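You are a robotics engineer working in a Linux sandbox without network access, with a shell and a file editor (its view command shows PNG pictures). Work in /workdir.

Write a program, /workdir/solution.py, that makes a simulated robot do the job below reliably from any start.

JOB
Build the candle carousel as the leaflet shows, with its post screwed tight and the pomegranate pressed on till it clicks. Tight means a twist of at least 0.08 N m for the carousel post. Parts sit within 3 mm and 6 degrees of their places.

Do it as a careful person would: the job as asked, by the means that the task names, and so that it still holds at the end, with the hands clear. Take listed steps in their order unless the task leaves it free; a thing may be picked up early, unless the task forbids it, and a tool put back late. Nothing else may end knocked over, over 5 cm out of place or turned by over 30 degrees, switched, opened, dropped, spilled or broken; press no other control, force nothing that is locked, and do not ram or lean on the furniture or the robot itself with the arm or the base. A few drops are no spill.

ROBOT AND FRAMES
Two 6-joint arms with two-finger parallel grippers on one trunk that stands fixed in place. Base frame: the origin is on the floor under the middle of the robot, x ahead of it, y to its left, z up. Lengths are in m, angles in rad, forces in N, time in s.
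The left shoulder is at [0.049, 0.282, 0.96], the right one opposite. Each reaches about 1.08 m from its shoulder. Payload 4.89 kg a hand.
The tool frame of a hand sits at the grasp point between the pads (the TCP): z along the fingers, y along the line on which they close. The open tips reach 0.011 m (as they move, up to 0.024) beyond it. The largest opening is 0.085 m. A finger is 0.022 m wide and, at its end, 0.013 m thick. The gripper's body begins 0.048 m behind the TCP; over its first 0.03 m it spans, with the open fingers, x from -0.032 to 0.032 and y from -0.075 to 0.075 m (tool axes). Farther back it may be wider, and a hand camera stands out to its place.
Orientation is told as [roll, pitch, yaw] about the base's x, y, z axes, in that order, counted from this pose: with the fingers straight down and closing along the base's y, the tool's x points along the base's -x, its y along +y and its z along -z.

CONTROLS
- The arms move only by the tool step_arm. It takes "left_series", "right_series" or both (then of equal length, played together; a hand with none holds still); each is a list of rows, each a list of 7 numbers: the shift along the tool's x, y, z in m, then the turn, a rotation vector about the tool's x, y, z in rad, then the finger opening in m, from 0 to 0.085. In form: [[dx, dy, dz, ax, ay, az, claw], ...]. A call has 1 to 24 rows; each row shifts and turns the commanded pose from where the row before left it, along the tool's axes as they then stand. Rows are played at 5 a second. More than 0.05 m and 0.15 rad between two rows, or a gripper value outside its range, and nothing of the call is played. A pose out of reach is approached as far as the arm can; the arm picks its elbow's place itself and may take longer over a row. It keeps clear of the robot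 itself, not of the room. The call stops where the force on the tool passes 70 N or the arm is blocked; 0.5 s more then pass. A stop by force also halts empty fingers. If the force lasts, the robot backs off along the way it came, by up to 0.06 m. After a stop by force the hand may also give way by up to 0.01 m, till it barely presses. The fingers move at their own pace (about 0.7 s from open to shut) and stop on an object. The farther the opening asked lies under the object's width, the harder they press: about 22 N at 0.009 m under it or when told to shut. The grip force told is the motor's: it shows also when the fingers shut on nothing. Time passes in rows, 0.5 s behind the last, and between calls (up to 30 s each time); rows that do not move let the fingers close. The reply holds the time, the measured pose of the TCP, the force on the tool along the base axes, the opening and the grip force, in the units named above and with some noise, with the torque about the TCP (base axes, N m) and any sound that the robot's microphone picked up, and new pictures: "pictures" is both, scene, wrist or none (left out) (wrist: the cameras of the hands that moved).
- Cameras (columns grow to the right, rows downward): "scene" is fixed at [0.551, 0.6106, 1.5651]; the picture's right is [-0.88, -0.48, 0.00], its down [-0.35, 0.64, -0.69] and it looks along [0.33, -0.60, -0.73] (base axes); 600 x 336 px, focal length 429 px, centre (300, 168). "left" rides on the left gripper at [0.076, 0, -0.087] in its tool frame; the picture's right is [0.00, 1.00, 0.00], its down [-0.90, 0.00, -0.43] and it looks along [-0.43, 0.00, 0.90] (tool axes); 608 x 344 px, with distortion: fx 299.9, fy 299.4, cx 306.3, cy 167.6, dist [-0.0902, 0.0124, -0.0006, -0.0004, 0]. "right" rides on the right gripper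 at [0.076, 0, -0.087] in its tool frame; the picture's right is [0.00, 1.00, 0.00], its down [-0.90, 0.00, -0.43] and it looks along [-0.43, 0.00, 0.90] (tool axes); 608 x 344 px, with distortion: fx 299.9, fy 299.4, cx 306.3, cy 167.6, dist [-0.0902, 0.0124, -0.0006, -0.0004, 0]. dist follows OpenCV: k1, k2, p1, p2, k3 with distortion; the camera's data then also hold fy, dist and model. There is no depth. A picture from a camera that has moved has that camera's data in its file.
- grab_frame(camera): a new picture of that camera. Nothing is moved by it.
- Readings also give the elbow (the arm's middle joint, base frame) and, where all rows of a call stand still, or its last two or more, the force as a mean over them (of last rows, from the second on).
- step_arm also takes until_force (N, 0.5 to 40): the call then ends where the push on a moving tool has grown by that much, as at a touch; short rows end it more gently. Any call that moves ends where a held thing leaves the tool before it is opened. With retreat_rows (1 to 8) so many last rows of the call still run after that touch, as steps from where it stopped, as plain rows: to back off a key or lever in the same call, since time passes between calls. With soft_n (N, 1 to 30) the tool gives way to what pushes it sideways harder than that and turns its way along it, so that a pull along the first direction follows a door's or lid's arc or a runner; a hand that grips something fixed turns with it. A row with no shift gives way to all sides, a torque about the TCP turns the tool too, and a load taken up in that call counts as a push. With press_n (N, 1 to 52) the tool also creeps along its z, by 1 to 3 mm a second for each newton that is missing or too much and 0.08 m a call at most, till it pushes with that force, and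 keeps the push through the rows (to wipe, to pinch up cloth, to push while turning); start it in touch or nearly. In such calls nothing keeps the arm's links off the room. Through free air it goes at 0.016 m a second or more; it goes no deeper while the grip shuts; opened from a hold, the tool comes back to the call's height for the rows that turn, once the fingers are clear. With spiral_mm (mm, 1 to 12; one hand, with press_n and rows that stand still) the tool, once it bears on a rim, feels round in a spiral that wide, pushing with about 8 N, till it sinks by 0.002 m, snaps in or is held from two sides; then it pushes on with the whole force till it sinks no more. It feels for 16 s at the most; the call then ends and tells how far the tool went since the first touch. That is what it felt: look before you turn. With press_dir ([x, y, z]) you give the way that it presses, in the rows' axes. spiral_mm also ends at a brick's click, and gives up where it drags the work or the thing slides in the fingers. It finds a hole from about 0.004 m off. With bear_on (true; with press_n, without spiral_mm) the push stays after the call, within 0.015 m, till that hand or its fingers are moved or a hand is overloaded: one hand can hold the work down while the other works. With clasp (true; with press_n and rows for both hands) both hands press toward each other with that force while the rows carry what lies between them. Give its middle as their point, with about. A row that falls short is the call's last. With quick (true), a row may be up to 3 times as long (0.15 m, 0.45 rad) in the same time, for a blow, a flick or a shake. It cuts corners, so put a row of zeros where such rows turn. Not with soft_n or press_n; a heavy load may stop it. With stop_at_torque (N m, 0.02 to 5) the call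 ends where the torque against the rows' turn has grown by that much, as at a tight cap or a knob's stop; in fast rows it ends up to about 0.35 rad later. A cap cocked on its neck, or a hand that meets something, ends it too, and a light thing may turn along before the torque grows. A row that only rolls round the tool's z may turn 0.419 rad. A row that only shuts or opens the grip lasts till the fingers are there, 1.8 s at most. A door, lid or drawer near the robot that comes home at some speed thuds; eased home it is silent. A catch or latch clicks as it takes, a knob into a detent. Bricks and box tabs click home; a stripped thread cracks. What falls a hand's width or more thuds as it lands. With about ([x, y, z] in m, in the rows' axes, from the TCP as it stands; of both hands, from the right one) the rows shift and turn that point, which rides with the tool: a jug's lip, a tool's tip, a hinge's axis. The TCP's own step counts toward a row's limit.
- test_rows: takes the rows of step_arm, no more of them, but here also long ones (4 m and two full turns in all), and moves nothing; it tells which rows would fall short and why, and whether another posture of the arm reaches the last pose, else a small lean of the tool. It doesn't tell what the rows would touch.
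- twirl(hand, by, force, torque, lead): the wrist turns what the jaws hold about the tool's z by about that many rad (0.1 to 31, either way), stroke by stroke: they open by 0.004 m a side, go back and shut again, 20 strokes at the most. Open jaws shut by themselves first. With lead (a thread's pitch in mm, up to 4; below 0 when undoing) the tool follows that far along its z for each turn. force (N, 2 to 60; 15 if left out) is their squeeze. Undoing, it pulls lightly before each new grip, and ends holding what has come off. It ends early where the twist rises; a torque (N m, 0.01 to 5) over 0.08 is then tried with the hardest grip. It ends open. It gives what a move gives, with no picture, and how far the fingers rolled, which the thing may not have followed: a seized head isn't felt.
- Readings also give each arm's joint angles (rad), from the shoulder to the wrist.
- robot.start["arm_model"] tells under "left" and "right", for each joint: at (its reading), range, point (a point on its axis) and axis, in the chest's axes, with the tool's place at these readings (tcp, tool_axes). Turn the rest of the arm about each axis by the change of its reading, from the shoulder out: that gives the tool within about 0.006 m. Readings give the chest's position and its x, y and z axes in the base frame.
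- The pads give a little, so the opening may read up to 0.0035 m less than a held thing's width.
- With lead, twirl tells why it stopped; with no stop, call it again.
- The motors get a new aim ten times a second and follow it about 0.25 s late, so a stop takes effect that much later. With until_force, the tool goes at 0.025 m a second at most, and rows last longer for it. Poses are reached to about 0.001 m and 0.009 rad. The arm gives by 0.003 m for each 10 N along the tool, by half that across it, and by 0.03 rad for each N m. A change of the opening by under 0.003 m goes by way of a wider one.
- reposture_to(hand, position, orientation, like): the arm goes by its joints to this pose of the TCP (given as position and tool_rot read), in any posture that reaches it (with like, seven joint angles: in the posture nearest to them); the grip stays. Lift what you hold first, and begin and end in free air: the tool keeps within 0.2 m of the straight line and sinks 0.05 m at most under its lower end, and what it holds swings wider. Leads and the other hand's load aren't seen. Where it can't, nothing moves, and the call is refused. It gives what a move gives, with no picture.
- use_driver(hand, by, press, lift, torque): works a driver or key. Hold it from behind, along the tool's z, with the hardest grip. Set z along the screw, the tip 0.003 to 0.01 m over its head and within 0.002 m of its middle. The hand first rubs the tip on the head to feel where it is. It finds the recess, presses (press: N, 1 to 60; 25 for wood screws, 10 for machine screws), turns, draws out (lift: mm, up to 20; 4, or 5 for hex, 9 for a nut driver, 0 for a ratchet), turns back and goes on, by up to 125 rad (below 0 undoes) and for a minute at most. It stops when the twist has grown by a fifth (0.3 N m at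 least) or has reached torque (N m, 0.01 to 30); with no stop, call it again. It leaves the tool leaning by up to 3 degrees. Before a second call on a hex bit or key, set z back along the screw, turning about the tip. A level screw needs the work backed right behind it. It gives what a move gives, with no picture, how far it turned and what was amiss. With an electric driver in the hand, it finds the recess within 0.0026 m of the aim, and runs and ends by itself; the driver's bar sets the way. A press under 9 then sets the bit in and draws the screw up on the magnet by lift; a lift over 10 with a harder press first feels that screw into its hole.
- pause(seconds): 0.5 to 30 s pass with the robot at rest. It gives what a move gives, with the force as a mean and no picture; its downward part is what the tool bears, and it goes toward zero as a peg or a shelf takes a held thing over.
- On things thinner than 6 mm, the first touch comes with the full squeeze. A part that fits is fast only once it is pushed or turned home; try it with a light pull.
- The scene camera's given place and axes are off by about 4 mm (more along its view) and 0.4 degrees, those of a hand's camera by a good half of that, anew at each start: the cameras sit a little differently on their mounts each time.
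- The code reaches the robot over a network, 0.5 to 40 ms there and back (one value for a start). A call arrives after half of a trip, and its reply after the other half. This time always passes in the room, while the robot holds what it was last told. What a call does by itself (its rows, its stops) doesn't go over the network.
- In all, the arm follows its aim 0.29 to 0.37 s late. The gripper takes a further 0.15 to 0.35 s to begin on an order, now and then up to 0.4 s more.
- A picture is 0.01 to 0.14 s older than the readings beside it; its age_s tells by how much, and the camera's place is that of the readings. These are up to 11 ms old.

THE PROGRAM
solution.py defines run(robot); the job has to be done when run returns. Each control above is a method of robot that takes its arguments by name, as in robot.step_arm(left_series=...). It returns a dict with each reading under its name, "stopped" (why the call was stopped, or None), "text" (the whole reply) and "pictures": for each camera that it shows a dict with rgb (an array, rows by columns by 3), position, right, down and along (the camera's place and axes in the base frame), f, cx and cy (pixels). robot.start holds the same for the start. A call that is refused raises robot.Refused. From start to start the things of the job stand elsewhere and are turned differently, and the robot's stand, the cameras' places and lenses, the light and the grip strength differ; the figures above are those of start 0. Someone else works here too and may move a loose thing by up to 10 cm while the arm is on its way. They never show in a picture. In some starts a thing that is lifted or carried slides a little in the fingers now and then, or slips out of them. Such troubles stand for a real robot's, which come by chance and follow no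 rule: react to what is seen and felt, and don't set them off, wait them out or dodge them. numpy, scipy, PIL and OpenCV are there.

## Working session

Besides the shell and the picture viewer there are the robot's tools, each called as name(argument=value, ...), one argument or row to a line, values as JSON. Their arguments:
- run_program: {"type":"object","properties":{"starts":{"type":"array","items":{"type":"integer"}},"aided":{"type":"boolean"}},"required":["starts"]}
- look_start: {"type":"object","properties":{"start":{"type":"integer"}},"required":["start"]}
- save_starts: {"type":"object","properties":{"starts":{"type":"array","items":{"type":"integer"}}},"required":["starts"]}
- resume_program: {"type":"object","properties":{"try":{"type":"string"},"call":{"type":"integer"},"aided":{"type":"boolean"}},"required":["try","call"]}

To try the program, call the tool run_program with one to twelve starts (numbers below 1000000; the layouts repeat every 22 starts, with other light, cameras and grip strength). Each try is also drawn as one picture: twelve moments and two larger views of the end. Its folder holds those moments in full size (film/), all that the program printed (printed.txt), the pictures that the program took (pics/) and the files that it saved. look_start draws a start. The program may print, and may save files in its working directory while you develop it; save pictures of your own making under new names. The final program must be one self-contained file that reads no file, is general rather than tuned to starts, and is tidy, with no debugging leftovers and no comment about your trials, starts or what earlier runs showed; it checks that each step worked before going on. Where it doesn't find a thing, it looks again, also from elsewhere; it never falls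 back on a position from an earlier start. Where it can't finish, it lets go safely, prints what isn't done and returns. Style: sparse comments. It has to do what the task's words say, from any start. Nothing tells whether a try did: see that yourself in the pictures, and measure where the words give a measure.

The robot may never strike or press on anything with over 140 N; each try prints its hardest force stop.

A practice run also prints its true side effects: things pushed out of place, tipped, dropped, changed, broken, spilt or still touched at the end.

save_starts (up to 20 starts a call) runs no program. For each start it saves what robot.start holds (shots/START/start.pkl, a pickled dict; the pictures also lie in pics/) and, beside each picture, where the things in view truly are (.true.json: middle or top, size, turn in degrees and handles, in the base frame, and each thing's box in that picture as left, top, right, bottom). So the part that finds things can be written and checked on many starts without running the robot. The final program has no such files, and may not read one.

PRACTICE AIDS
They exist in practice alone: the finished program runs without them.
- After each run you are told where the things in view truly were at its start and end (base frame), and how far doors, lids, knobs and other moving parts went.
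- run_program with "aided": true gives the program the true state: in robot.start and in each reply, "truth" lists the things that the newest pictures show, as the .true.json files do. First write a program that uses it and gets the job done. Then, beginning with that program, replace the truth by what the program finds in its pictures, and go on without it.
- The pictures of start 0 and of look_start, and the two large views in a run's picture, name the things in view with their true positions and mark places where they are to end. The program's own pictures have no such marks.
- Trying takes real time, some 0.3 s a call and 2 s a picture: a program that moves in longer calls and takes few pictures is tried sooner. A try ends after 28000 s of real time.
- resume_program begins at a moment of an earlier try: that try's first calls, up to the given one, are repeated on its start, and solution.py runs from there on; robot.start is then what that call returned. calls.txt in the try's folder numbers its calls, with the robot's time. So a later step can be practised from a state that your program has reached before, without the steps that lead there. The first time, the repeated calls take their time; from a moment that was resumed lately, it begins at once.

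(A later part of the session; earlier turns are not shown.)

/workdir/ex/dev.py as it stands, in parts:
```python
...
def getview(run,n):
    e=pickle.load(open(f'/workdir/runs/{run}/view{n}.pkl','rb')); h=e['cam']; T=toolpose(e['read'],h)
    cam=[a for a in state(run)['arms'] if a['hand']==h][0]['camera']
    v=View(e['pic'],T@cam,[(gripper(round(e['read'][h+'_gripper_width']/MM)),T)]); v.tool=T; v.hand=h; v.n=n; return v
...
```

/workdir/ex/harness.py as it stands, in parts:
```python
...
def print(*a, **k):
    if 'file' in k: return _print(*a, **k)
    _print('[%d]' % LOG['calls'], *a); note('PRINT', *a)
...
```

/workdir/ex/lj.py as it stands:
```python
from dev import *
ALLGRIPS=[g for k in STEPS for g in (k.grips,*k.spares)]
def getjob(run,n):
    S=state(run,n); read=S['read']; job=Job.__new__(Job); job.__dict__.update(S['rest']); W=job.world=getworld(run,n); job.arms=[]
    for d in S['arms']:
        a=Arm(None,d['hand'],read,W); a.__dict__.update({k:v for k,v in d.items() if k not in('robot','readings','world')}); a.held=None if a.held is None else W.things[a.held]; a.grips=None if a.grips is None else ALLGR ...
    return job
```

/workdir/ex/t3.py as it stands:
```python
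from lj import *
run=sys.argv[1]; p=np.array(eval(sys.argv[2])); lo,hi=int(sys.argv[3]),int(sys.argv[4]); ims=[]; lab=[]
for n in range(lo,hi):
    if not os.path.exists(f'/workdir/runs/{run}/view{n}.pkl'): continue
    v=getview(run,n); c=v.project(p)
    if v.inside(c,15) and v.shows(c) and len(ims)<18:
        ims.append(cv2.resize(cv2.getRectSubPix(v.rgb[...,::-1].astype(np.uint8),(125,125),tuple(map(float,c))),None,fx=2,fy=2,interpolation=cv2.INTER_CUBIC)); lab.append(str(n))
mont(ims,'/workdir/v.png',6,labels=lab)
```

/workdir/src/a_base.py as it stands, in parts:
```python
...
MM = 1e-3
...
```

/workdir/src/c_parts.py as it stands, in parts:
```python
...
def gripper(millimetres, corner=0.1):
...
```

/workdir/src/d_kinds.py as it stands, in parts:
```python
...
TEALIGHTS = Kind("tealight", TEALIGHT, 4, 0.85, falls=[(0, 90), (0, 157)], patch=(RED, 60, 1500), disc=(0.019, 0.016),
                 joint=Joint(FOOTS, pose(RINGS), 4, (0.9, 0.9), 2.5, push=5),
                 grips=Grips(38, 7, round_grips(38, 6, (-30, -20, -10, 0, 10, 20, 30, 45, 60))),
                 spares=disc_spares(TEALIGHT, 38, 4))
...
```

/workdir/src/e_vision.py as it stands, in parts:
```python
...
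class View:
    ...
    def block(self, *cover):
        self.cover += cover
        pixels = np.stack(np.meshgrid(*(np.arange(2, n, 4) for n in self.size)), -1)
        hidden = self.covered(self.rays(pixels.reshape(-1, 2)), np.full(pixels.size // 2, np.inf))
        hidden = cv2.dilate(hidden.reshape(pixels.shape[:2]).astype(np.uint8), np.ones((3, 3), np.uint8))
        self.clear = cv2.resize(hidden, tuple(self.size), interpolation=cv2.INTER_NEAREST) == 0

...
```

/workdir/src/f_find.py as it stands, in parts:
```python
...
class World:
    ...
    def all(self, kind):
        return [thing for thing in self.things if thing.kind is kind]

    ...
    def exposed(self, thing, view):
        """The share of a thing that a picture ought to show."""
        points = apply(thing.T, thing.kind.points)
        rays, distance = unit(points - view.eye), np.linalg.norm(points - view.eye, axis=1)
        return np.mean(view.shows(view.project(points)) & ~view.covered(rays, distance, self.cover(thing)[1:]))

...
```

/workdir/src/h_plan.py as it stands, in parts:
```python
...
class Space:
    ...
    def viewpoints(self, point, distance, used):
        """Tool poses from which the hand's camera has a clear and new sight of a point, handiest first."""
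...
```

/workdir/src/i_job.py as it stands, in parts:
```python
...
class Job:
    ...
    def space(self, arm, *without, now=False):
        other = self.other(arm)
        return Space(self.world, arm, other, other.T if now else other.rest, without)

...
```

run_program(
  starts=[115,116,117,118,119,120,121,122,123,124,125,126],
)

```text
start 115: the program ran to its end; ended at 763 s after 280 calls; force stops 0; side effects: none; picture: runs/031_start115/film.png
truly, at the start (base frame, m): red tealight middle [0.702, 0.34, 0.751], turned 91.0 degrees; red tealight middle [0.946, 0.378, 0.749], turned 58.0 degrees; red tealight middle [0.838, 0.015, 0.751], turned 180.0 degrees; red tealight middle [0.884, -0.27, 0.751], turned 45.0 degrees; slotted wooden hub middle [0.916, 0.156, 0.748], turned 145.0 degrees; melon vane middle [0.657, 0.172, 0.748], turned -150.0 degrees; melon vane middle [0.824, 0.373, 0.743], turned -66.0 degrees; melon vane middle [0.868, 0.247, 0.748], turned 176.0 degrees; melon vane middle [0.68, -0.186, 0.759], turned -90.0 degrees; melon vane middle [0.729, -0.285, 0.748], turned -105.0 degrees; melon vane middle [0.738, -0.095, 0.748], turned 173.0 degrees; carousel post middle [0.895, 0.03, 0.817], turned 0.0 degrees; pomegranate finial middle [0.818, -0.094, 0.765], turned 165.0 degrees; marble carousel foot middle [0.73, 0.03, 0.753], turned -90.0 degrees; carousel board middle [0.785, 0.03, 0.746], turned -90.0 degrees
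truly, at the end (base frame, m): red tealight middle [0.768, 0.065, 0.769], turned 79.0 degrees; red tealight middle [0.765, -0.006, 0.769], turned 114.0 degrees; red tealight middle [0.695, 0.066, 0.769], turned -156.0 degrees; red tealight middle [0.693, -0.006, 0.769], turned 87.0 degrees; slotted wooden hub middle [0.73, 0.03, 0.891], turned 142.0 degrees; melon vane middle [0.77, -0.002, 0.903], turned -38.0 degrees; melon vane middle [0.737, 0.081, 0.903], turned 81.0 degrees; melon vane middle [0.777, 0.049, 0.903], turned 22.0 degrees; melon vane middle [0.722, -0.021, 0.903], turned -98.0 degrees; melon vane middle [0.682, 0.012, 0.903], turned -158.0 degrees; melon vane middle [0.689, 0.062, 0.903], turned 142.0 degrees; carousel post middle [0.73, 0.03, 0.835], turned 6.0 degrees; pomegranate finial middle [0.73, 0.03, 0.929], turned 149.0 degrees
[166] the fingers met something on their way to a vane
[280] The carousel is built.
[280] cpu 115 s, time 762.5

start 116: the program ran to its end; ended at 739 s after 275 calls; force stops 0; side effects: none; picture: runs/031_start116/film.png
truly, at the start (base frame, m): red tealight middle [0.801, 0.366, 0.751], turned -148.0 degrees; red tealight middle [0.885, 0.396, 0.746], turned 9.0 degrees; red tealight middle [0.817, -0.21, 0.751], turned 12.0 degrees; red tealight middle [0.874, -0.016, 0.751], turned -92.0 degrees; slotted wooden hub middle [0.863, 0.091, 0.748], turned -10.0 degrees; melon vane middle [0.662, 0.163, 0.752], turned 17.0 degrees; melon vane middle [0.723, 0.328, 0.748], turned -8.0 degrees; melon vane middle [0.841, 0.259, 0.748], turned -17.0 degrees; melon vane middle [0.797, -0.275, 0.748], turned 5.0 degrees; melon vane middle [0.642, -0.162, 0.743], turned -65.0 degrees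; melon vane middle [0.738, -0.1, 0.748], turned -173.0 degrees; carousel post middle [0.895, 0.03, 0.817], turned 0.0 degrees; pomegranate finial middle [1.028, -0.268, 0.756], turned -40.0 degrees; marble carousel foot middle [0.73, 0.03, 0.753], turned -90.0 degrees; carousel board middle [0.785, 0.03, 0.746], turned -90.0 degrees
truly, at the end (base frame, m): red tealight middle [0.766, 0.065, 0.769], turned -161.0 degrees; red tealight middle [0.693, -0.006, 0.769], turned -94.0 degrees; red tealight middle [0.766, -0.006, 0.769], turned -35.0 degrees; red tealight middle [0.694, 0.066, 0.769], turned -21.0 degrees; slotted wooden hub middle [0.73, 0.03, 0.891], turned -4.0 degrees; melon vane middle [0.759, 0.072, 0.903], turned 56.0 degrees; melon vane middle [0.7, -0.012, 0.903], turned -125.0 degrees; melon vane middle [0.709, 0.077, 0.903], turned 115.0 degrees; melon vane middle [0.781, 0.026, 0.903], turned -4.0 degrees; melon vane middle [0.752, -0.016, 0.903], turned -65.0 degrees; melon vane middle [0.679, 0.034, 0.903], turned 176.0 degrees; carousel post middle [0.73, 0.03, 0.835], turned 3.0 degrees; pomegranate finial middle [0.73, 0.03, 0.929], turned -34.0 degrees
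[275] The carousel is built.
[275] cpu 113 s, time 739.0

start 117: the program ran to its end; ended at 937 s after 330 calls; force stops 0; side effects: none; picture: runs/031_start117/film.png
truly, at the start (base frame, m): red tealight middle [0.903, 0.334, 0.751], turned 79.0 degrees; red tealight middle [0.714, 0.152, 0.751], turned 143.0 degrees; red tealight middle [0.771, -0.093, 0.751], turned 84.0 degrees; red tealight middle [1.007, -0.232, 0.742], turned -99.0 degrees; slotted wooden hub middle [0.863, 0.09, 0.748], turned -155.0 degrees; melon vane middle [0.818, 0.337, 0.748], turned -176.0 degrees; melon vane middle [0.611, 0.255, 0.747], turned 97.0 degrees; melon vane middle [0.866, 0.238, 0.748], turned -132.0 degrees; melon vane middle [0.657, -0.22, 0.743], turned -6.0 degrees; melon vane middle [0.906, -0.071, 0.748], turned -153.0 degrees; melon vane middle [0.81, -0.186, 0.759], turned -90.0 degrees; carousel post middle [0.895, 0.03, 0.817], turned 0.0 degrees; pomegranate finial middle [0.851, -0.307, 0.765], turned -114.0 degrees; marble carousel foot middle [0.73, 0.03, 0.753], turned -90.0 degrees; carousel board middle [0.785, 0.03, 0.746], turned -90.0 degrees
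truly, at the end (base frame, m): red tealight middle [0.694, -0.006, 0.769], turned 82.0 degrees; red tealight middle [0.766, 0.066, 0.769], turned 179.0 degrees; red tealight middle [0.693, 0.066, 0.769], turned 123.0 degrees; red tealight middle [0.766, -0.005, 0.769], turned -40.0 degrees; slotted wooden hub middle [0.729, 0.03, 0.891], turned -139.0 degrees; melon vane middle [0.739, -0.021, 0.903], turned -79.0 degrees; melon vane middle [0.768, 0.063, 0.903], turned 41.0 degrees; melon vane middle [0.68, 0.046, 0.903], turned 161.0 degrees; melon vane middle [0.778, 0.013, 0.903], turned -19.0 degrees; melon vane middle [0.691, -0.004, 0.903], turned -139.0 degrees; melon vane middle [0.719, 0.08, 0.903], turned 101.0 degrees; carousel post middle [0.729, 0.03, 0.835], turned -2.0 degrees; pomegranate finial middle [0.729, 0.03, 0.929], turned -89.0 degrees
[330] The carousel is built.
[330] cpu 143 s, time 937.2

start 118: the program ran to its end; ended at 767 s after 293 calls; force stops 0; side effects: none; picture: runs/031_start118/film.png
truly, at the start (base frame, m): red tealight middle [0.734, 0.163, 0.751], turned 44.0 degrees; red tealight middle [0.848, 0.293, 0.751], turned -47.0 degrees; red tealight middle [0.82, -0.091, 0.751], turned 168.0 degrees; red tealight middle [0.739, -0.091, 0.751], turned 102.0 degrees; slotted wooden hub middle [0.88, 0.166, 0.748], turned 178.0 degrees; melon vane middle [0.873, 0.377, 0.744], turned 96.0 degrees; melon vane middle [0.745, 0.246, 0.759], turned 90.0 degrees; melon vane middle [0.73, 0.338, 0.748], turned 163.0 degrees; melon vane middle [0.641, -0.164, 0.748], turned -83.0 degrees; melon vane middle [0.757, -0.283, 0.748], turned 154.0 degrees; melon vane middle [0.81, -0.186, 0.759], turned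 -90.0 degrees; carousel post middle [0.895, 0.03, 0.817], turned 0.0 degrees; pomegranate finial middle [0.981, -0.313, 0.756], turned -129.0 degrees; marble carousel foot middle [0.73, 0.03, 0.753], turned -90.0 degrees; carousel board middle [0.785, 0.03, 0.746], turned -90.0 degrees
truly, at the end (base frame, m): red tealight middle [0.765, 0.067, 0.769], turned 116.0 degrees; red tealight middle [0.765, -0.004, 0.769], turned -45.0 degrees; red tealight middle [0.692, 0.067, 0.769], turned -153.0 degrees; red tealight middle [0.692, -0.005, 0.769], turned 126.0 degrees; slotted wooden hub middle [0.729, 0.031, 0.891], turned 176.0 degrees; melon vane middle [0.78, 0.027, 0.903], turned -4.0 degrees; melon vane middle [0.758, 0.073, 0.903], turned 56.0 degrees; melon vane middle [0.707, 0.077, 0.903], turned 115.0 degrees; melon vane middle [0.678, 0.035, 0.903], turned 176.0 degrees; melon vane middle [0.699, -0.011, 0.903], turned -124.0 degrees; melon vane middle [0.751, -0.016, 0.903], turned -64.0 degrees; carousel post middle [0.729, 0.031, 0.835], turned 9.0 degrees; pomegranate finial middle [0.729, 0.031, 0.929], turned -111.0 degrees
[293] The carousel is built.
[293] cpu 129 s, time 767.2

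start 119: the program ran to its end; ended at 771 s after 271 calls; force stops 0; side effects: none; picture: runs/031_start119/film.png
truly, at the start (base frame, m): red tealight middle [0.824, 0.259, 0.751], turned -14.0 degrees; red tealight middle [0.986, 0.298, 0.742], turned 67.0 degrees; red tealight middle [0.69, -0.206, 0.751], turned -22.0 degrees; red tealight middle [0.852, -0.104, 0.751], turned -124.0 degrees; slotted wooden hub middle [0.913, 0.36, 0.748], turned -174.0 degrees; melon vane middle [0.646, 0.26, 0.745], turned 142.0 degrees; melon vane middle [0.921, 0.2, 0.748], turned 86.0 degrees; melon vane middle [0.801, 0.37, 0.746], turned 27.0 degrees; melon vane middle [0.684, -0.105, 0.748], turned 136.0 degrees; melon vane middle [0.848, -0.32, 0.749], turned -175.0 degrees; melon vane middle [0.825, -0.2, 0.754], turned 77.0 degrees; carousel post middle [0.895, 0.03, 0.817], turned 0.0 degrees; pomegranate finial middle [0.769, 0.162, 0.765], turned -138.0 degrees; marble carousel foot middle [0.73, 0.03, 0.753], turned -90.0 degrees; carousel board middle [0.785, 0.03, 0.746], turned -90.0 degrees
truly, at the end (base frame, m): red tealight middle [0.766, 0.066, 0.769], turned -60.0 degrees; red tealight middle [0.766, -0.006, 0.769], turned 153.0 degrees; red tealight middle [0.693, -0.005, 0.769], turned -63.0 degrees; red tealight middle [0.693, 0.066, 0.769], turned -118.0 degrees; slotted wooden hub middle [0.729, 0.03, 0.891], turned 140.0 degrees; melon vane middle [0.72, -0.021, 0.903], turned -100.0 degrees; melon vane middle [0.778, 0.047, 0.903], turned 20.0 degrees; melon vane middle [0.739, 0.081, 0.903], turned 79.0 degrees; melon vane middle [0.69, 0.064, 0.903], turned 140.0 degrees; melon vane middle [0.768, -0.003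, 0.903], turned -40.0 degrees; melon vane middle [0.681, 0.013, 0.903], turned -160.0 degrees; carousel post middle [0.73, 0.03, 0.835], turned -6.0 degrees; pomegranate finial middle [0.73, 0.03, 0.929], turned -33.0 degrees
[271] The carousel is built.
[271] cpu 131 s, time 770.6

start 120: the program ran to its end; ended at 765 s after 280 calls; force stops 0; side effects: none; picture: runs/031_start120/film.png
truly, at the start (base frame, m): red tealight middle [0.725, 0.336, 0.751], turned 46.0 degrees; red tealight middle [0.664, 0.32, 0.751], turned 92.0 degrees; red tealight middle [0.996, -0.199, 0.742], turned 15.0 degrees; red tealight middle [0.926, -0.176, 0.751], turned 52.0 degrees; slotted wooden hub middle [0.68, 0.155, 0.748], turned 15.0 degrees; melon vane middle [0.68, 0.246, 0.759], turned 90.0 degrees; melon vane middle [0.909, 0.296, 0.748], turned 164.0 degrees; melon vane middle [0.81, 0.246, 0.759], turned 90.0 degrees; melon vane middle [0.639, -0.185, 0.747], turned 98.0 degrees; melon vane middle [0.703, -0.299, 0.743], turned 103.0 degrees; melon vane middle [0.808, -0.114, 0.748], turned 132.0 degrees; carousel post middle [0.895, 0.03, 0.817], turned 0.0 degrees; pomegranate finial middle [0.868, -0.273, 0.765], turned -84.0 degrees; marble carousel foot middle [0.73, 0.03, 0.753], turned -90.0 degrees; carousel board middle [0.785, 0.03, 0.746], turned -90.0 degrees
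truly, at the end (base frame, m): red tealight middle [0.766, 0.066, 0.769], turned 39.0 degrees; red tealight middle [0.693, 0.066, 0.769], turned 135.0 degrees; red tealight middle [0.766, -0.007, 0.769], turned 88.0 degrees; red tealight middle [0.694, -0.006, 0.769], turned 45.0 degrees; slotted wooden hub middle [0.73, 0.03, 0.891], turned 10.0 degrees; melon vane middle [0.749, 0.078, 0.903], turned 70.0 degrees; melon vane middle [0.698, 0.071, 0.903], turned 130.0 degrees; melon vane middle [0.762, -0.01, 0.903], turned -50.0 degrees; melon vane middle [0.712, -0.018, 0.903], turned -110.0 degrees; melon vane middle [0.781, 0.038, 0.903], turned 8.0 degrees; melon vane middle [0.679, 0.022, 0.903], turned -170.0 degrees; carousel post middle [0.73, 0.03, 0.835], turned -3.0 degrees; pomegranate finial middle [0.73, 0.03, 0.929], turned -53.0 degrees
[163] a vane slipped out of the fingers
[280] The carousel is built.
[280] cpu 115 s, time 765.4

start 121: the program ran to its end; ended at 807 s after 304 calls; force stops 0; side effects: none; picture: runs/031_start121/film.png
truly, at the start (base frame, m): red tealight middle [0.798, 0.35, 0.751], turned 86.0 degrees; red tealight middle [0.742, 0.353, 0.751], turned -79.0 degrees; red tealight middle [0.874, -0.319, 0.751], turned 114.0 degrees; red tealight middle [1.04, -0.264, 0.742], turned -74.0 degrees; slotted wooden hub middle [0.966, 0.311, 0.744], turned -6.0 degrees; melon vane middle [0.654, 0.347, 0.743], turned 1.0 degrees; melon vane middle [0.878, 0.396, 0.743], turned -166.0 degrees; melon vane middle [0.855, 0.22, 0.748], turned 56.0 degrees; melon vane middle [0.635, -0.211, 0.748], turned -98.0 degrees; melon vane middle [0.786, -0.234, 0.748], turned 144.0 degrees; melon vane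 middle [0.61, -0.102, 0.742], turned 56.0 degrees; carousel post middle [0.895, 0.03, 0.817], turned 0.0 degrees; pomegranate finial middle [0.815, -0.083, 0.765], turned -177.0 degrees; marble carousel foot middle [0.73, 0.03, 0.753], turned -90.0 degrees; carousel board middle [0.785, 0.03, 0.746], turned -90.0 degrees
truly, at the end (base frame, m): red tealight middle [0.694, -0.006, 0.769], turned 75.0 degrees; red tealight middle [0.766, 0.066, 0.769], turned -93.0 degrees; red tealight middle [0.767, -0.006, 0.769], turned -154.0 degrees; red tealight middle [0.694, 0.066, 0.769], turned -82.0 degrees; slotted wooden hub middle [0.73, 0.03, 0.891], turned -5.0 degrees; melon vane middle [0.709, 0.078, 0.903], turned 114.0 degrees; melon vane middle [0.781, 0.024, 0.903], turned -7.0 degrees; melon vane middle [0.76, 0.072, 0.903], turned 54.0 degrees; melon vane middle [0.75, -0.017, 0.903], turned -66.0 degrees; melon vane middle [0.699, -0.011, 0.903], turned -125.0 degrees; melon vane middle [0.678, 0.036, 0.903], turned 175.0 degrees; carousel post middle [0.73, 0.03, 0.835], turned 2.0 degrees; pomegranate finial middle [0.73, 0.03, 0.929], turned 131.0 degrees
[138] a hub slipped out of the fingers
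[304] The carousel is built.
[304] cpu 117 s, time 807.2

start 122: the program ran to its end; ended at 772 s after 266 calls; force stops 0; side effects: none; picture: runs/031_start122/film.png
truly, at the start (base frame, m): red tealight middle [0.657, 0.232, 0.751], turned 147.0 degrees; red tealight middle [0.807, 0.152, 0.751], turned 90.0 degrees; red tealight middle [0.679, -0.201, 0.751], turned 173.0 degrees; red tealight middle [0.771, -0.193, 0.751], turned -10.0 degrees; slotted wooden hub middle [0.906, 0.033, 0.748], turned 48.0 degrees; melon vane middle [0.813, 0.081, 0.748], turned -19.0 degrees; melon vane middle [0.772, 0.242, 0.748], turned -42.0 degrees; melon vane middle [0.883, 0.279, 0.747], turned 163.0 degrees; melon vane middle [0.662, -0.352, 0.748], turned 7.0 degrees; melon vane middle [0.875, -0.433, 0.743], turned 16.0 degrees; melon vane middle [0.849, -0.249, 0.748], turned 58.0 degrees; carousel post middle [0.895, -0.07, 0.817], turned 0.0 degrees; pomegranate finial middle [0.847, -0.052, 0.765], turned -140.0 degrees; marble carousel foot middle [0.73, -0.07, 0.753], turned -90.0 degrees; carousel board middle [0.785, -0.07, 0.746], turned -90.0 degrees
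truly, at the end (base frame, m): red tealight middle [0.693, -0.034, 0.769], turned 81.0 degrees; red tealight middle [0.694, -0.106, 0.769], turned 52.0 degrees; red tealight middle [0.765, -0.033, 0.769], turned 109.0 degrees; red tealight middle [0.765, -0.107, 0.769], turned -57.0 degrees; slotted wooden hub middle [0.73, -0.07, 0.891], turned 40.0 degrees; melon vane middle [0.69, -0.102, 0.903], turned -140.0 degrees; melon vane middle [0.681, -0.052, 0.903], turned 160.0 degrees; melon vane middle [0.77, -0.037, 0.903], turned 40.0 degrees; melon vane middle [0.778, -0.087, 0.903], turned -20.0 degrees; melon vane middle [0.738, -0.121, 0.903], turned -80.0 degrees; melon vane middle [0.722, -0.019, 0.903], turned 100.0 degrees; carousel post middle [0.73, -0.07, 0.835], turned 0.0 degrees; pomegranate finial middle [0.73, -0.07, 0.929], turned -150.0 degrees
[91] a tealight slipped out of the fingers
[266] The carousel is built.
[266] cpu 131 s, time 771.8

start 123: the program ran to its end; ended at 777 s after 270 calls; force stops 0; side effects: none; picture: runs/031_start123/film.png
truly, at the start (base frame, m): red tealight middle [0.667, 0.174, 0.751], turned -3.0 degrees; red tealight middle [0.931, 0.387, 0.749], turned 98.0 degrees; red tealight middle [0.982, -0.278, 0.742], turned 91.0 degrees; red tealight middle [0.931, -0.189, 0.751], turned -115.0 degrees; slotted wooden hub middle [0.865, -0.061, 0.748], turned 125.0 degrees; melon vane middle [0.742, 0.267, 0.748], turned 177.0 degrees; melon vane middle [0.741, 0.343, 0.748], turned 2.0 degrees; melon vane middle [0.92, 0.109, 0.748], turned 106.0 degrees; melon vane middle [0.704, -0.102, 0.748], turned 9.0 degrees; melon vane middle [0.752, -0.279, 0.748], turned 2.0 degrees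; melon vane middle [0.852, -0.281, 0.748], turned 169.0 degrees; carousel post middle [0.895, 0.03, 0.817], turned 0.0 degrees; pomegranate finial middle [0.618, -0.162, 0.756], turned -134.0 degrees; marble carousel foot middle [0.73, 0.03, 0.753], turned -90.0 degrees; carousel board middle [0.785, 0.03, 0.746], turned -90.0 degrees
truly, at the end (base frame, m): red tealight middle [0.765, 0.066, 0.769], turned -62.0 degrees; red tealight middle [0.765, -0.007, 0.769], turned 102.0 degrees; red tealight middle [0.693, 0.066, 0.769], turned 81.0 degrees; red tealight middle [0.693, -0.006, 0.769], turned -106.0 degrees; slotted wooden hub middle [0.73, 0.03, 0.891], turned -170.0 degrees; melon vane middle [0.762, -0.01, 0.903], turned -50.0 degrees; melon vane middle [0.697, 0.07, 0.903], turned 130.0 degrees; melon vane middle [0.748, 0.078, 0.903], turned 70.0 degrees; melon vane middle [0.679, 0.022, 0.903], turned -170.0 degrees; melon vane middle [0.78, 0.039, 0.903], turned 10.0 degrees; melon vane middle [0.711, -0.017, 0.903], turned -112.0 degrees; carousel post middle [0.729, 0.03, 0.835], turned 7.0 degrees; pomegranate finial middle [0.729, 0.03, 0.929], turned -133.0 degrees
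[270] The carousel is built.
[270] cpu 120 s, time 776.6

start 124: the program ran to its end; ended at 828 s after 310 calls; force stops 0; side effects: none; picture: runs/031_start124/film.png
truly, at the start (base frame, m): red tealight middle [0.893, -0.029, 0.751], turned 4.0 degrees; red tealight middle [0.911, 0.342, 0.751], turned 157.0 degrees; red tealight middle [1.003, -0.243, 0.742], turned 98.0 degrees; red tealight middle [0.855, -0.189, 0.751], turned -114.0 degrees; slotted wooden hub middle [0.899, 0.107, 0.748], turned -104.0 degrees; melon vane middle [0.709, 0.354, 0.743], turned -112.0 degrees; melon vane middle [0.745, 0.246, 0.759], turned 90.0 degrees; melon vane middle [0.798, 0.344, 0.748], turned -178.0 degrees; melon vane middle [0.635, -0.121, 0.747], turned -116.0 degrees; melon vane middle [0.762, -0.29, 0.748], turned 6.0 degrees; melon vane middle [0.819, -0.092, 0.748], turned -176.0 degrees; carousel post middle [0.895, 0.03, 0.817], turned 0.0 degrees; pomegranate finial middle [0.702, 0.175, 0.765], turned 19.0 degrees; marble carousel foot middle [0.73, 0.03, 0.753], turned -90.0 degrees; carousel board middle [0.785, 0.03, 0.746], turned -90.0 degrees
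truly, at the end (base frame, m): red tealight middle [0.693, 0.067, 0.769], turned 64.0 degrees; red tealight middle [0.765, 0.066, 0.769], turned 156.0 degrees; red tealight middle [0.766, -0.005, 0.769], turned 167.0 degrees; red tealight middle [0.693, -0.006, 0.769], turned -123.0 degrees; slotted wooden hub middle [0.73, 0.03, 0.891], turned -101.0 degrees; melon vane middle [0.72, -0.02, 0.903], turned -101.0 degrees; melon vane middle [0.779, 0.047, 0.903], turned 19.0 degrees; melon vane middle [0.691, 0.064, 0.903], turned 139.0 degrees; melon vane middle [0.769, -0.004, 0.903], turned -41.0 degrees; melon vane middle [0.74, 0.081, 0.903], turned 79.0 degrees; melon vane middle [0.681, 0.014, 0.903], turned -161.0 degrees; carousel post middle [0.73, 0.03, 0.835], turned 0.0 degrees; pomegranate finial middle [0.73, 0.03, 0.929], turned 93.0 degrees
[209] a vane slipped out of the fingers
[310] The carousel is built.
[310] cpu 129 s, time 828.2

start 125: the program ran to its end; ended at 797 s after 290 calls; force stops 0; side effects: none; picture: runs/031_start125/film.png
truly, at the start (base frame, m): red tealight middle [0.765, 0.21, 0.751], turned -50.0 degrees; red tealight middle [0.691, 0.274, 0.751], turned -51.0 degrees; red tealight middle [0.959, -0.266, 0.751], turned -141.0 degrees; red tealight middle [0.965, -0.349, 0.751], turned -8.0 degrees; slotted wooden hub middle [1.033, 0.317, 0.739], turned 141.0 degrees; melon vane middle [0.68, 0.156, 0.743], turned -71.0 degrees; melon vane middle [0.826, 0.324, 0.744], turned 96.0 degrees; melon vane middle [0.918, 0.156, 0.748], turned -172.0 degrees; melon vane middle [0.724, -0.273, 0.748], turned 88.0 degrees; melon vane middle [0.795, -0.236, 0.759], turned -90.0 degrees; melon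 vane middle [0.86, -0.236, 0.759], turned -90.0 degrees; carousel post middle [0.945, -0.02, 0.817], turned 0.0 degrees; pomegranate finial middle [0.828, -0.343, 0.765], turned 139.0 degrees; marble carousel foot middle [0.78, -0.02, 0.753], turned -90.0 degrees; carousel board middle [0.835, -0.02, 0.746], turned -90.0 degrees
truly, at the end (base frame, m): red tealight middle [0.747, 0.019, 0.769], turned 9.0 degrees; red tealight middle [0.814, -0.059, 0.769], turned -31.0 degrees; red tealight middle [0.741, -0.053, 0.769], turned -152.0 degrees; red tealight middle [0.819, 0.013, 0.769], turned -49.0 degrees; slotted wooden hub middle [0.781, -0.02, 0.891], turned 121.0 degrees; melon vane middle [0.729, -0.02, 0.903], turned -179.0 degrees; melon vane middle [0.832, -0.019, 0.903], turned 1.0 degrees; melon vane middle [0.806, 0.025, 0.903], turned 61.0 degrees; melon vane middle [0.754, 0.024, 0.903], turned 121.0 degrees; melon vane middle [0.807, -0.064, 0.903], turned -59.0 degrees; melon vane middle [0.755, -0.065, 0.903], turned -119.0 degrees; carousel post middle [0.78, -0.02, 0.835], turned 2.0 degrees; pomegranate finial middle [0.78, -0.02, 0.929], turned 54.0 degrees
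[268] a pomegranate slipped out of the fingers
[290] The carousel is built.
[290] cpu 117 s, time 796.9

start 126: the program ran to its end; ended at 778 s after 274 calls; force stops 0; side effects: none; picture: runs/031_start126/film.png
truly, at the start (base frame, m): red tealight middle [0.953, 0.28, 0.747], turned -109.0 degrees; red tealight middle [0.9, -0.121, 0.751], turned 64.0 degrees; red tealight middle [0.899, -0.413, 0.751], turned 13.0 degrees; red tealight middle [0.876, -0.189, 0.751], turned -8.0 degrees; slotted wooden hub middle [0.893, 0.016, 0.748], turned -81.0 degrees; melon vane middle [0.767, 0.238, 0.748], turned -5.0 degrees; melon vane middle [0.885, 0.23, 0.748], turned -86.0 degrees; melon vane middle [0.72, 0.081, 0.754], turned 5.0 degrees; melon vane middle [0.633, -0.354, 0.743], turned 49.0 degrees; melon vane middle [0.77, -0.399, 0.743], turned 48.0 degrees; melon vane middle [0.694, -0.191, 0.748], turned 3.0 degrees; carousel post middle [0.895, -0.07, 0.817], turned 0.0 degrees; pomegranate finial middle [1.038, -0.352, 0.756], turned 47.0 degrees; marble carousel foot middle [0.73, -0.07, 0.753], turned -90.0 degrees; carousel board middle [0.785, -0.07, 0.746], turned -90.0 degrees
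truly, at the end (base frame, m): red tealight middle [0.766, -0.035, 0.769], turned 170.0 degrees; red tealight middle [0.693, -0.106, 0.769], turned -8.0 degrees; red tealight middle [0.693, -0.034, 0.769], turned -13.0 degrees; slotted wooden hub middle [0.73, -0.07, 0.891], turned -83.0 degrees; melon vane middle [0.771, -0.039, 0.903], turned 37.0 degrees; melon vane middle [0.777, -0.09, 0.903], turned -23.0 degrees; melon vane middle [0.683, -0.05, 0.903], turned 157.0 degrees; melon vane middle [0.689, -0.1, 0.903], turned -143.0 degrees; melon vane middle [0.724, -0.019, 0.903], turned 97.0 degrees; melon vane middle [0.736, -0.121, 0.903], turned -83.0 degrees; carousel post middle [0.73, -0.07, 0.835], turned 18.0 degrees; pomegranate finial middle [0.73, -0.07, 0.929], turned 32.0 degrees
[274] The carousel is built.
[274] cpu 115 s, time 778.2
```

```bash
cd /workdir; grep "tealight" runs/031_start126/notes.txt | cut -c1-140; ls runs/031_start126/view2[67]*; cd ex; timeout 60 python t3.py 031_start126 "(0.766,-0.106,0.769)" 100 280 && echo ok
```

```text
[40] take tealight [ 0.9   -0.12   0.747] tilt 0 right set 0 grip 2 pitch -10 skew 0.0 lean 10
[41]   refit tealight True offset 0.7 tilt 0
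[55]   insert tealight True calls 4 end mm [ 0.3  0.7 -0.1] deg [ 0.   0.  -0.1]
[57]   sits tealight True 0.98 n 98 mm [-0.  -0.4 -0.8] deg [-0.   0.   1.7]
[57] take tealight [ 0.876 -0.189  0.747] tilt 0 right set 0 grip 2 pitch -10 skew 0.0 lean 10
[58]   refit tealight True offset 0.4 tilt 0
[83]   insert tealight True calls 14 end mm [ 0.1 -1.7 -1.5] deg [-0.1 -0.2 -0.2]
[85]   sits tealight True 0.98 n 97 mm [-0.1 -0.1 -0.7] deg [-0.4 -0.5 -0. ]
[85] take tealight [ 0.899 -0.413  0.747] tilt 0 right set 0 grip 4 pitch 10 skew 0.0 lean 10
[86]   refit tealight True offset 0.4 tilt 0
[101]   insert tealight True calls 6 end mm [-0.  -0.7  0.1] deg [ 0.1 -0.1  0.1]
[103]   sits tealight True 0.69 n 68 mm [-0.2  0.1  0.3] deg [-2.8  5.2 -1.7]
[103] take tealight [0.952 0.281 0.744] tilt 17 left set 0 grip 0 pitch -30 skew 0.0 lean 13
[105]   refit tealight True offset 1.6 tilt 18
[120]   insert tealight True calls 5 end mm [-0.6 -0.2  0.8] deg [-0.2 -0.  -0. ]
[122]   sits tealight True 0.98 n 103 mm [ 0.2 -0.1  0.5] deg [0.3 0.3 0.2]
runs/031_start126/view263.pkl
runs/031_start126/view264.pkl
runs/031_start126/view265.pkl
runs/031_start126/view27.pkl
runs/031_start126/view272.pkl
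runs/031_start126/view273.pkl
ok
```

View /workdir/runs/031_start126/film.png

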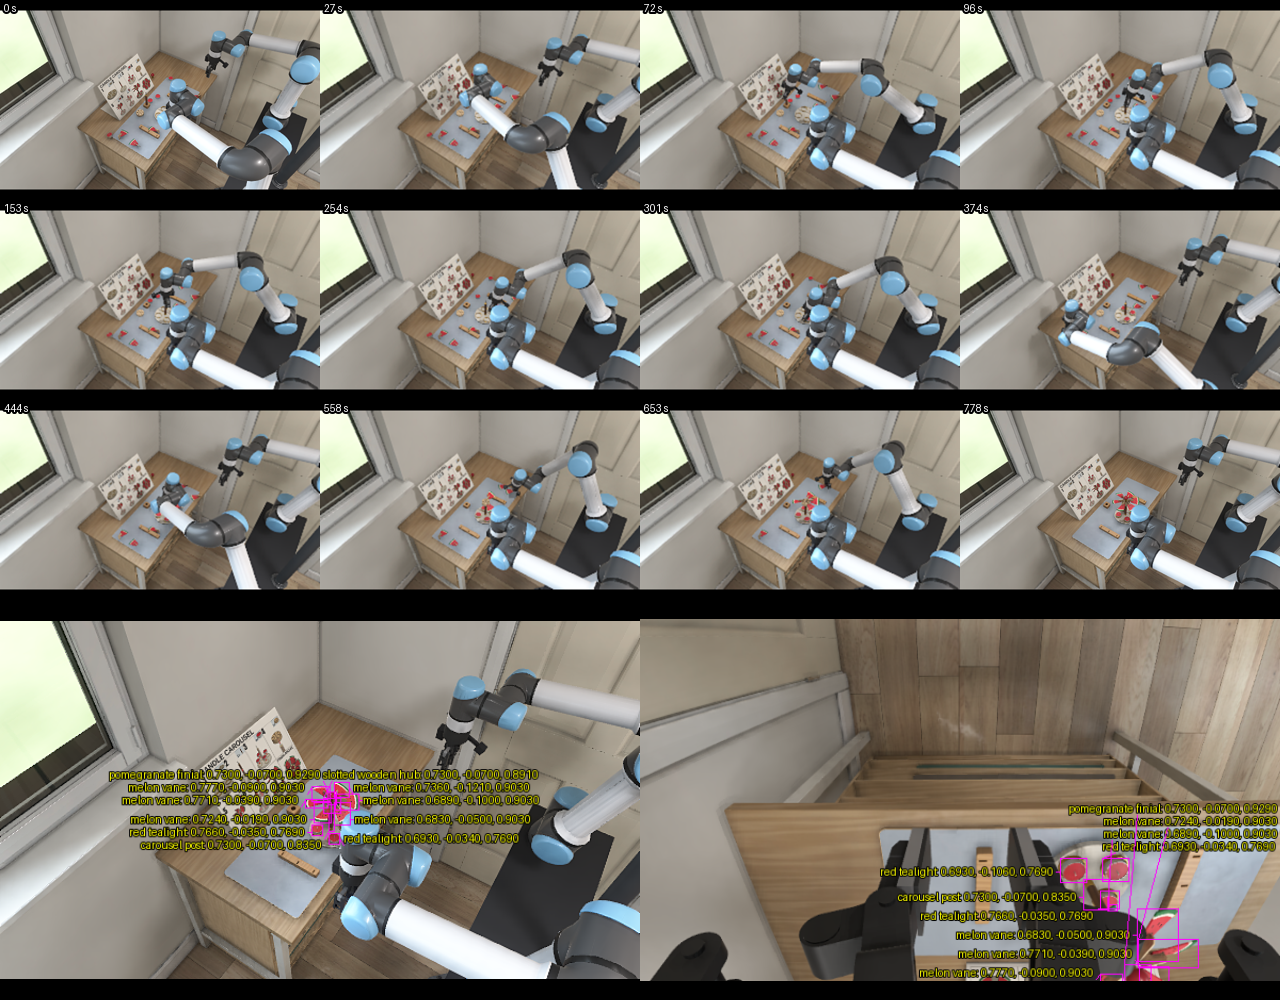

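View /workdir/v.png

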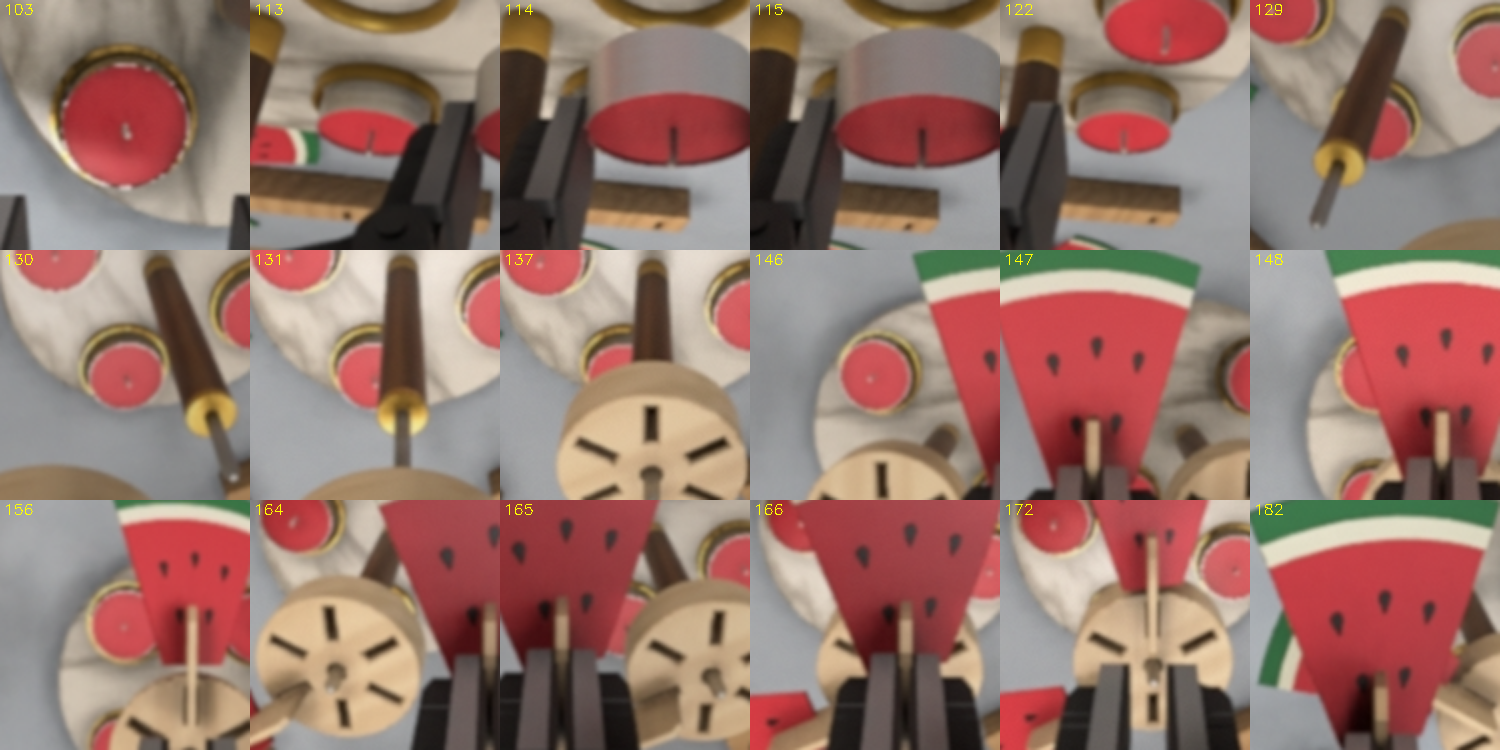

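```bash
cd /workdir; for d in runs/031_* runs/029_*; do n=$(grep "sits pomegranate" $d/notes.txt | head -1 | sed 's/^\[\([0-9]*\)\].*/\1/'); echo $d $(awk -F'[][]' -v n=$n '$2>n' $d/notes.txt | grep sits | awk '{print $1 $3}' | sort | uniq -c | awk '{printf "%s x%s ", $2, $1}'); done
```

```text
runs/031_start115 [279]pomegranate x1 [279]tealight x1 [279]vane x6
runs/031_start116 [274]pomegranate x1 [274]vane x6
runs/031_start117 [329]pomegranate x1 [329]tealight x1 [329]vane x6
runs/031_start118 [292]pomegranate x1 [292]vane x6
runs/031_start119 [270]pomegranate x1 [270]tealight x1 [270]vane x6
runs/031_start120 [279]pomegranate x1 [279]tealight x1 [279]vane x6
runs/031_start121 [303]pomegranate x1 [303]vane x6
runs/031_start122 [265]pomegranate x1 [265]tealight x1 [265]vane x6
runs/031_start123 [269]pomegranate x1 [269]tealight x1 [269]vane x6
runs/031_start124 [309]pomegranate x1 [309]vane x6
runs/031_start125 [289]pomegranate x1 [289]tealight x1 [289]vane x6
runs/031_start126 [273]pomegranate x1 [273]vane x6
runs/029_start100 [279]tealight x1 [279]vane x5 [298]tealight x1 [300]pomegranate x1 [300]tealight x1 [300]vane x6
runs/029_start106 [271]pomegranate x1 [271]vane x6
runs/029_start107 [270]pomegranate x1 [270]vane x6
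runs/029_start108 [261]pomegranate x1 [261]vane x6
runs/029_start109 [307]pomegranate x1 [307]tealight x2 [307]vane x6
runs/029_start110 [244]pomegranate x1 [244]vane x6
runs/029_start111 [259]pomegranate x1 [259]vane x6
runs/029_start112 [272]pomegranate x1 [272]vane x6
runs/029_start113 [275]pomegranate x1 [275]tealight x1 [275]vane x6
runs/029_start114 [279]pomegranate x1 [279]tealight x1 [279]vane x6
```

```bash
cd /workdir/ex; cat > t8.py <<'E'
from lj import *
for run in ['031_start115','031_start125','031_start126','029_start109','029_start107']:
    job=getjob(run,10000); W=job.world
    for d in (0.26,0.3,0.34):
        out=[]
        for t in W.all(TEALIGHTS):
            r=[]
            for arm in job.arms:
                S=list(itertools.islice(job.space(arm).viewpoints(t.centre,d,[]),5))
                if S:
                    v=getview(run,10); v.T=S[0]@arm.camera; v.cover=[]; v.block((gripper(round(arm.claw/MM)),S[0]))
                    r.append('%d:%s'%(len(S),''.join(str(min(9,int(10*W.exposed(o,v)))) for o in W.all(TEALIGHTS))))
                else: r.append('-')
            out.append('/'.join(r))
        print(run,d,out,flush=True)
E
timeout 280 python t8.py
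```

```text
031_start115 0.26 ['3:6663/-', '-/2:6646', '1:6466/-', '-/1:3666']
031_start115 0.3 ['5:6001/5:6642', '5:0402/5:0600', '5:0064/3:4063', '4:3016/5:5606']
031_start115 0.34 ['5:6003/5:6632', '5:2401/5:2401', '5:6260/5:6260', '5:4064/5:6606']
031_start125 0.26 ['-/1:6663', '-/-', '-/2:6466', '2:4666/-']
031_start125 0.3 ['-/5:6661', '5:5606/2:5616', '5:0666/5:0052', '5:3224/5:0005']
031_start125 0.34 ['5:4061/5:3066', '5:0616/5:6214', '5:0666/5:0051', '5:4666/5:5066']
031_start126 0.26 ['2:6466/1:6466', '-/1:3666', '-/2:6663', '1:6636/-']
031_start126 0.3 ['5:6000/5:6065', '3:0662/5:0513', '5:6560/5:6660', '5:6066/4:0403']
031_start126 0.34 ['5:6000/5:4400', '5:1406/5:0662', '5:6560/5:0032', '5:6106/5:0524']
029_start109 0.26 ['1:6663/2:6665', '-/-', '-/2:6366', '-/2:3666']
029_start109 0.3 ['5:6363/5:6101', '4:6611/5:3602', '5:2050/5:1050', '-/5:0025']
029_start109 0.34 ['5:6362/5:4041', '5:4424/5:0216', '5:6066/5:1050', '5:6466/5:3005']
029_start107 0.26 ['1:6663/-', '2:6636/-', '-/1:6366', '-/2:3666']
029_start107 0.3 ['5:6606/5:6610', '5:1500/5:0430', '5:2066/5:4030', '5:0666/5:0014']
029_start107 0.34 ['5:6610/5:4042', '5:0500/5:0420', '5:2066/5:2066', '5:0666/5:0114']
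```

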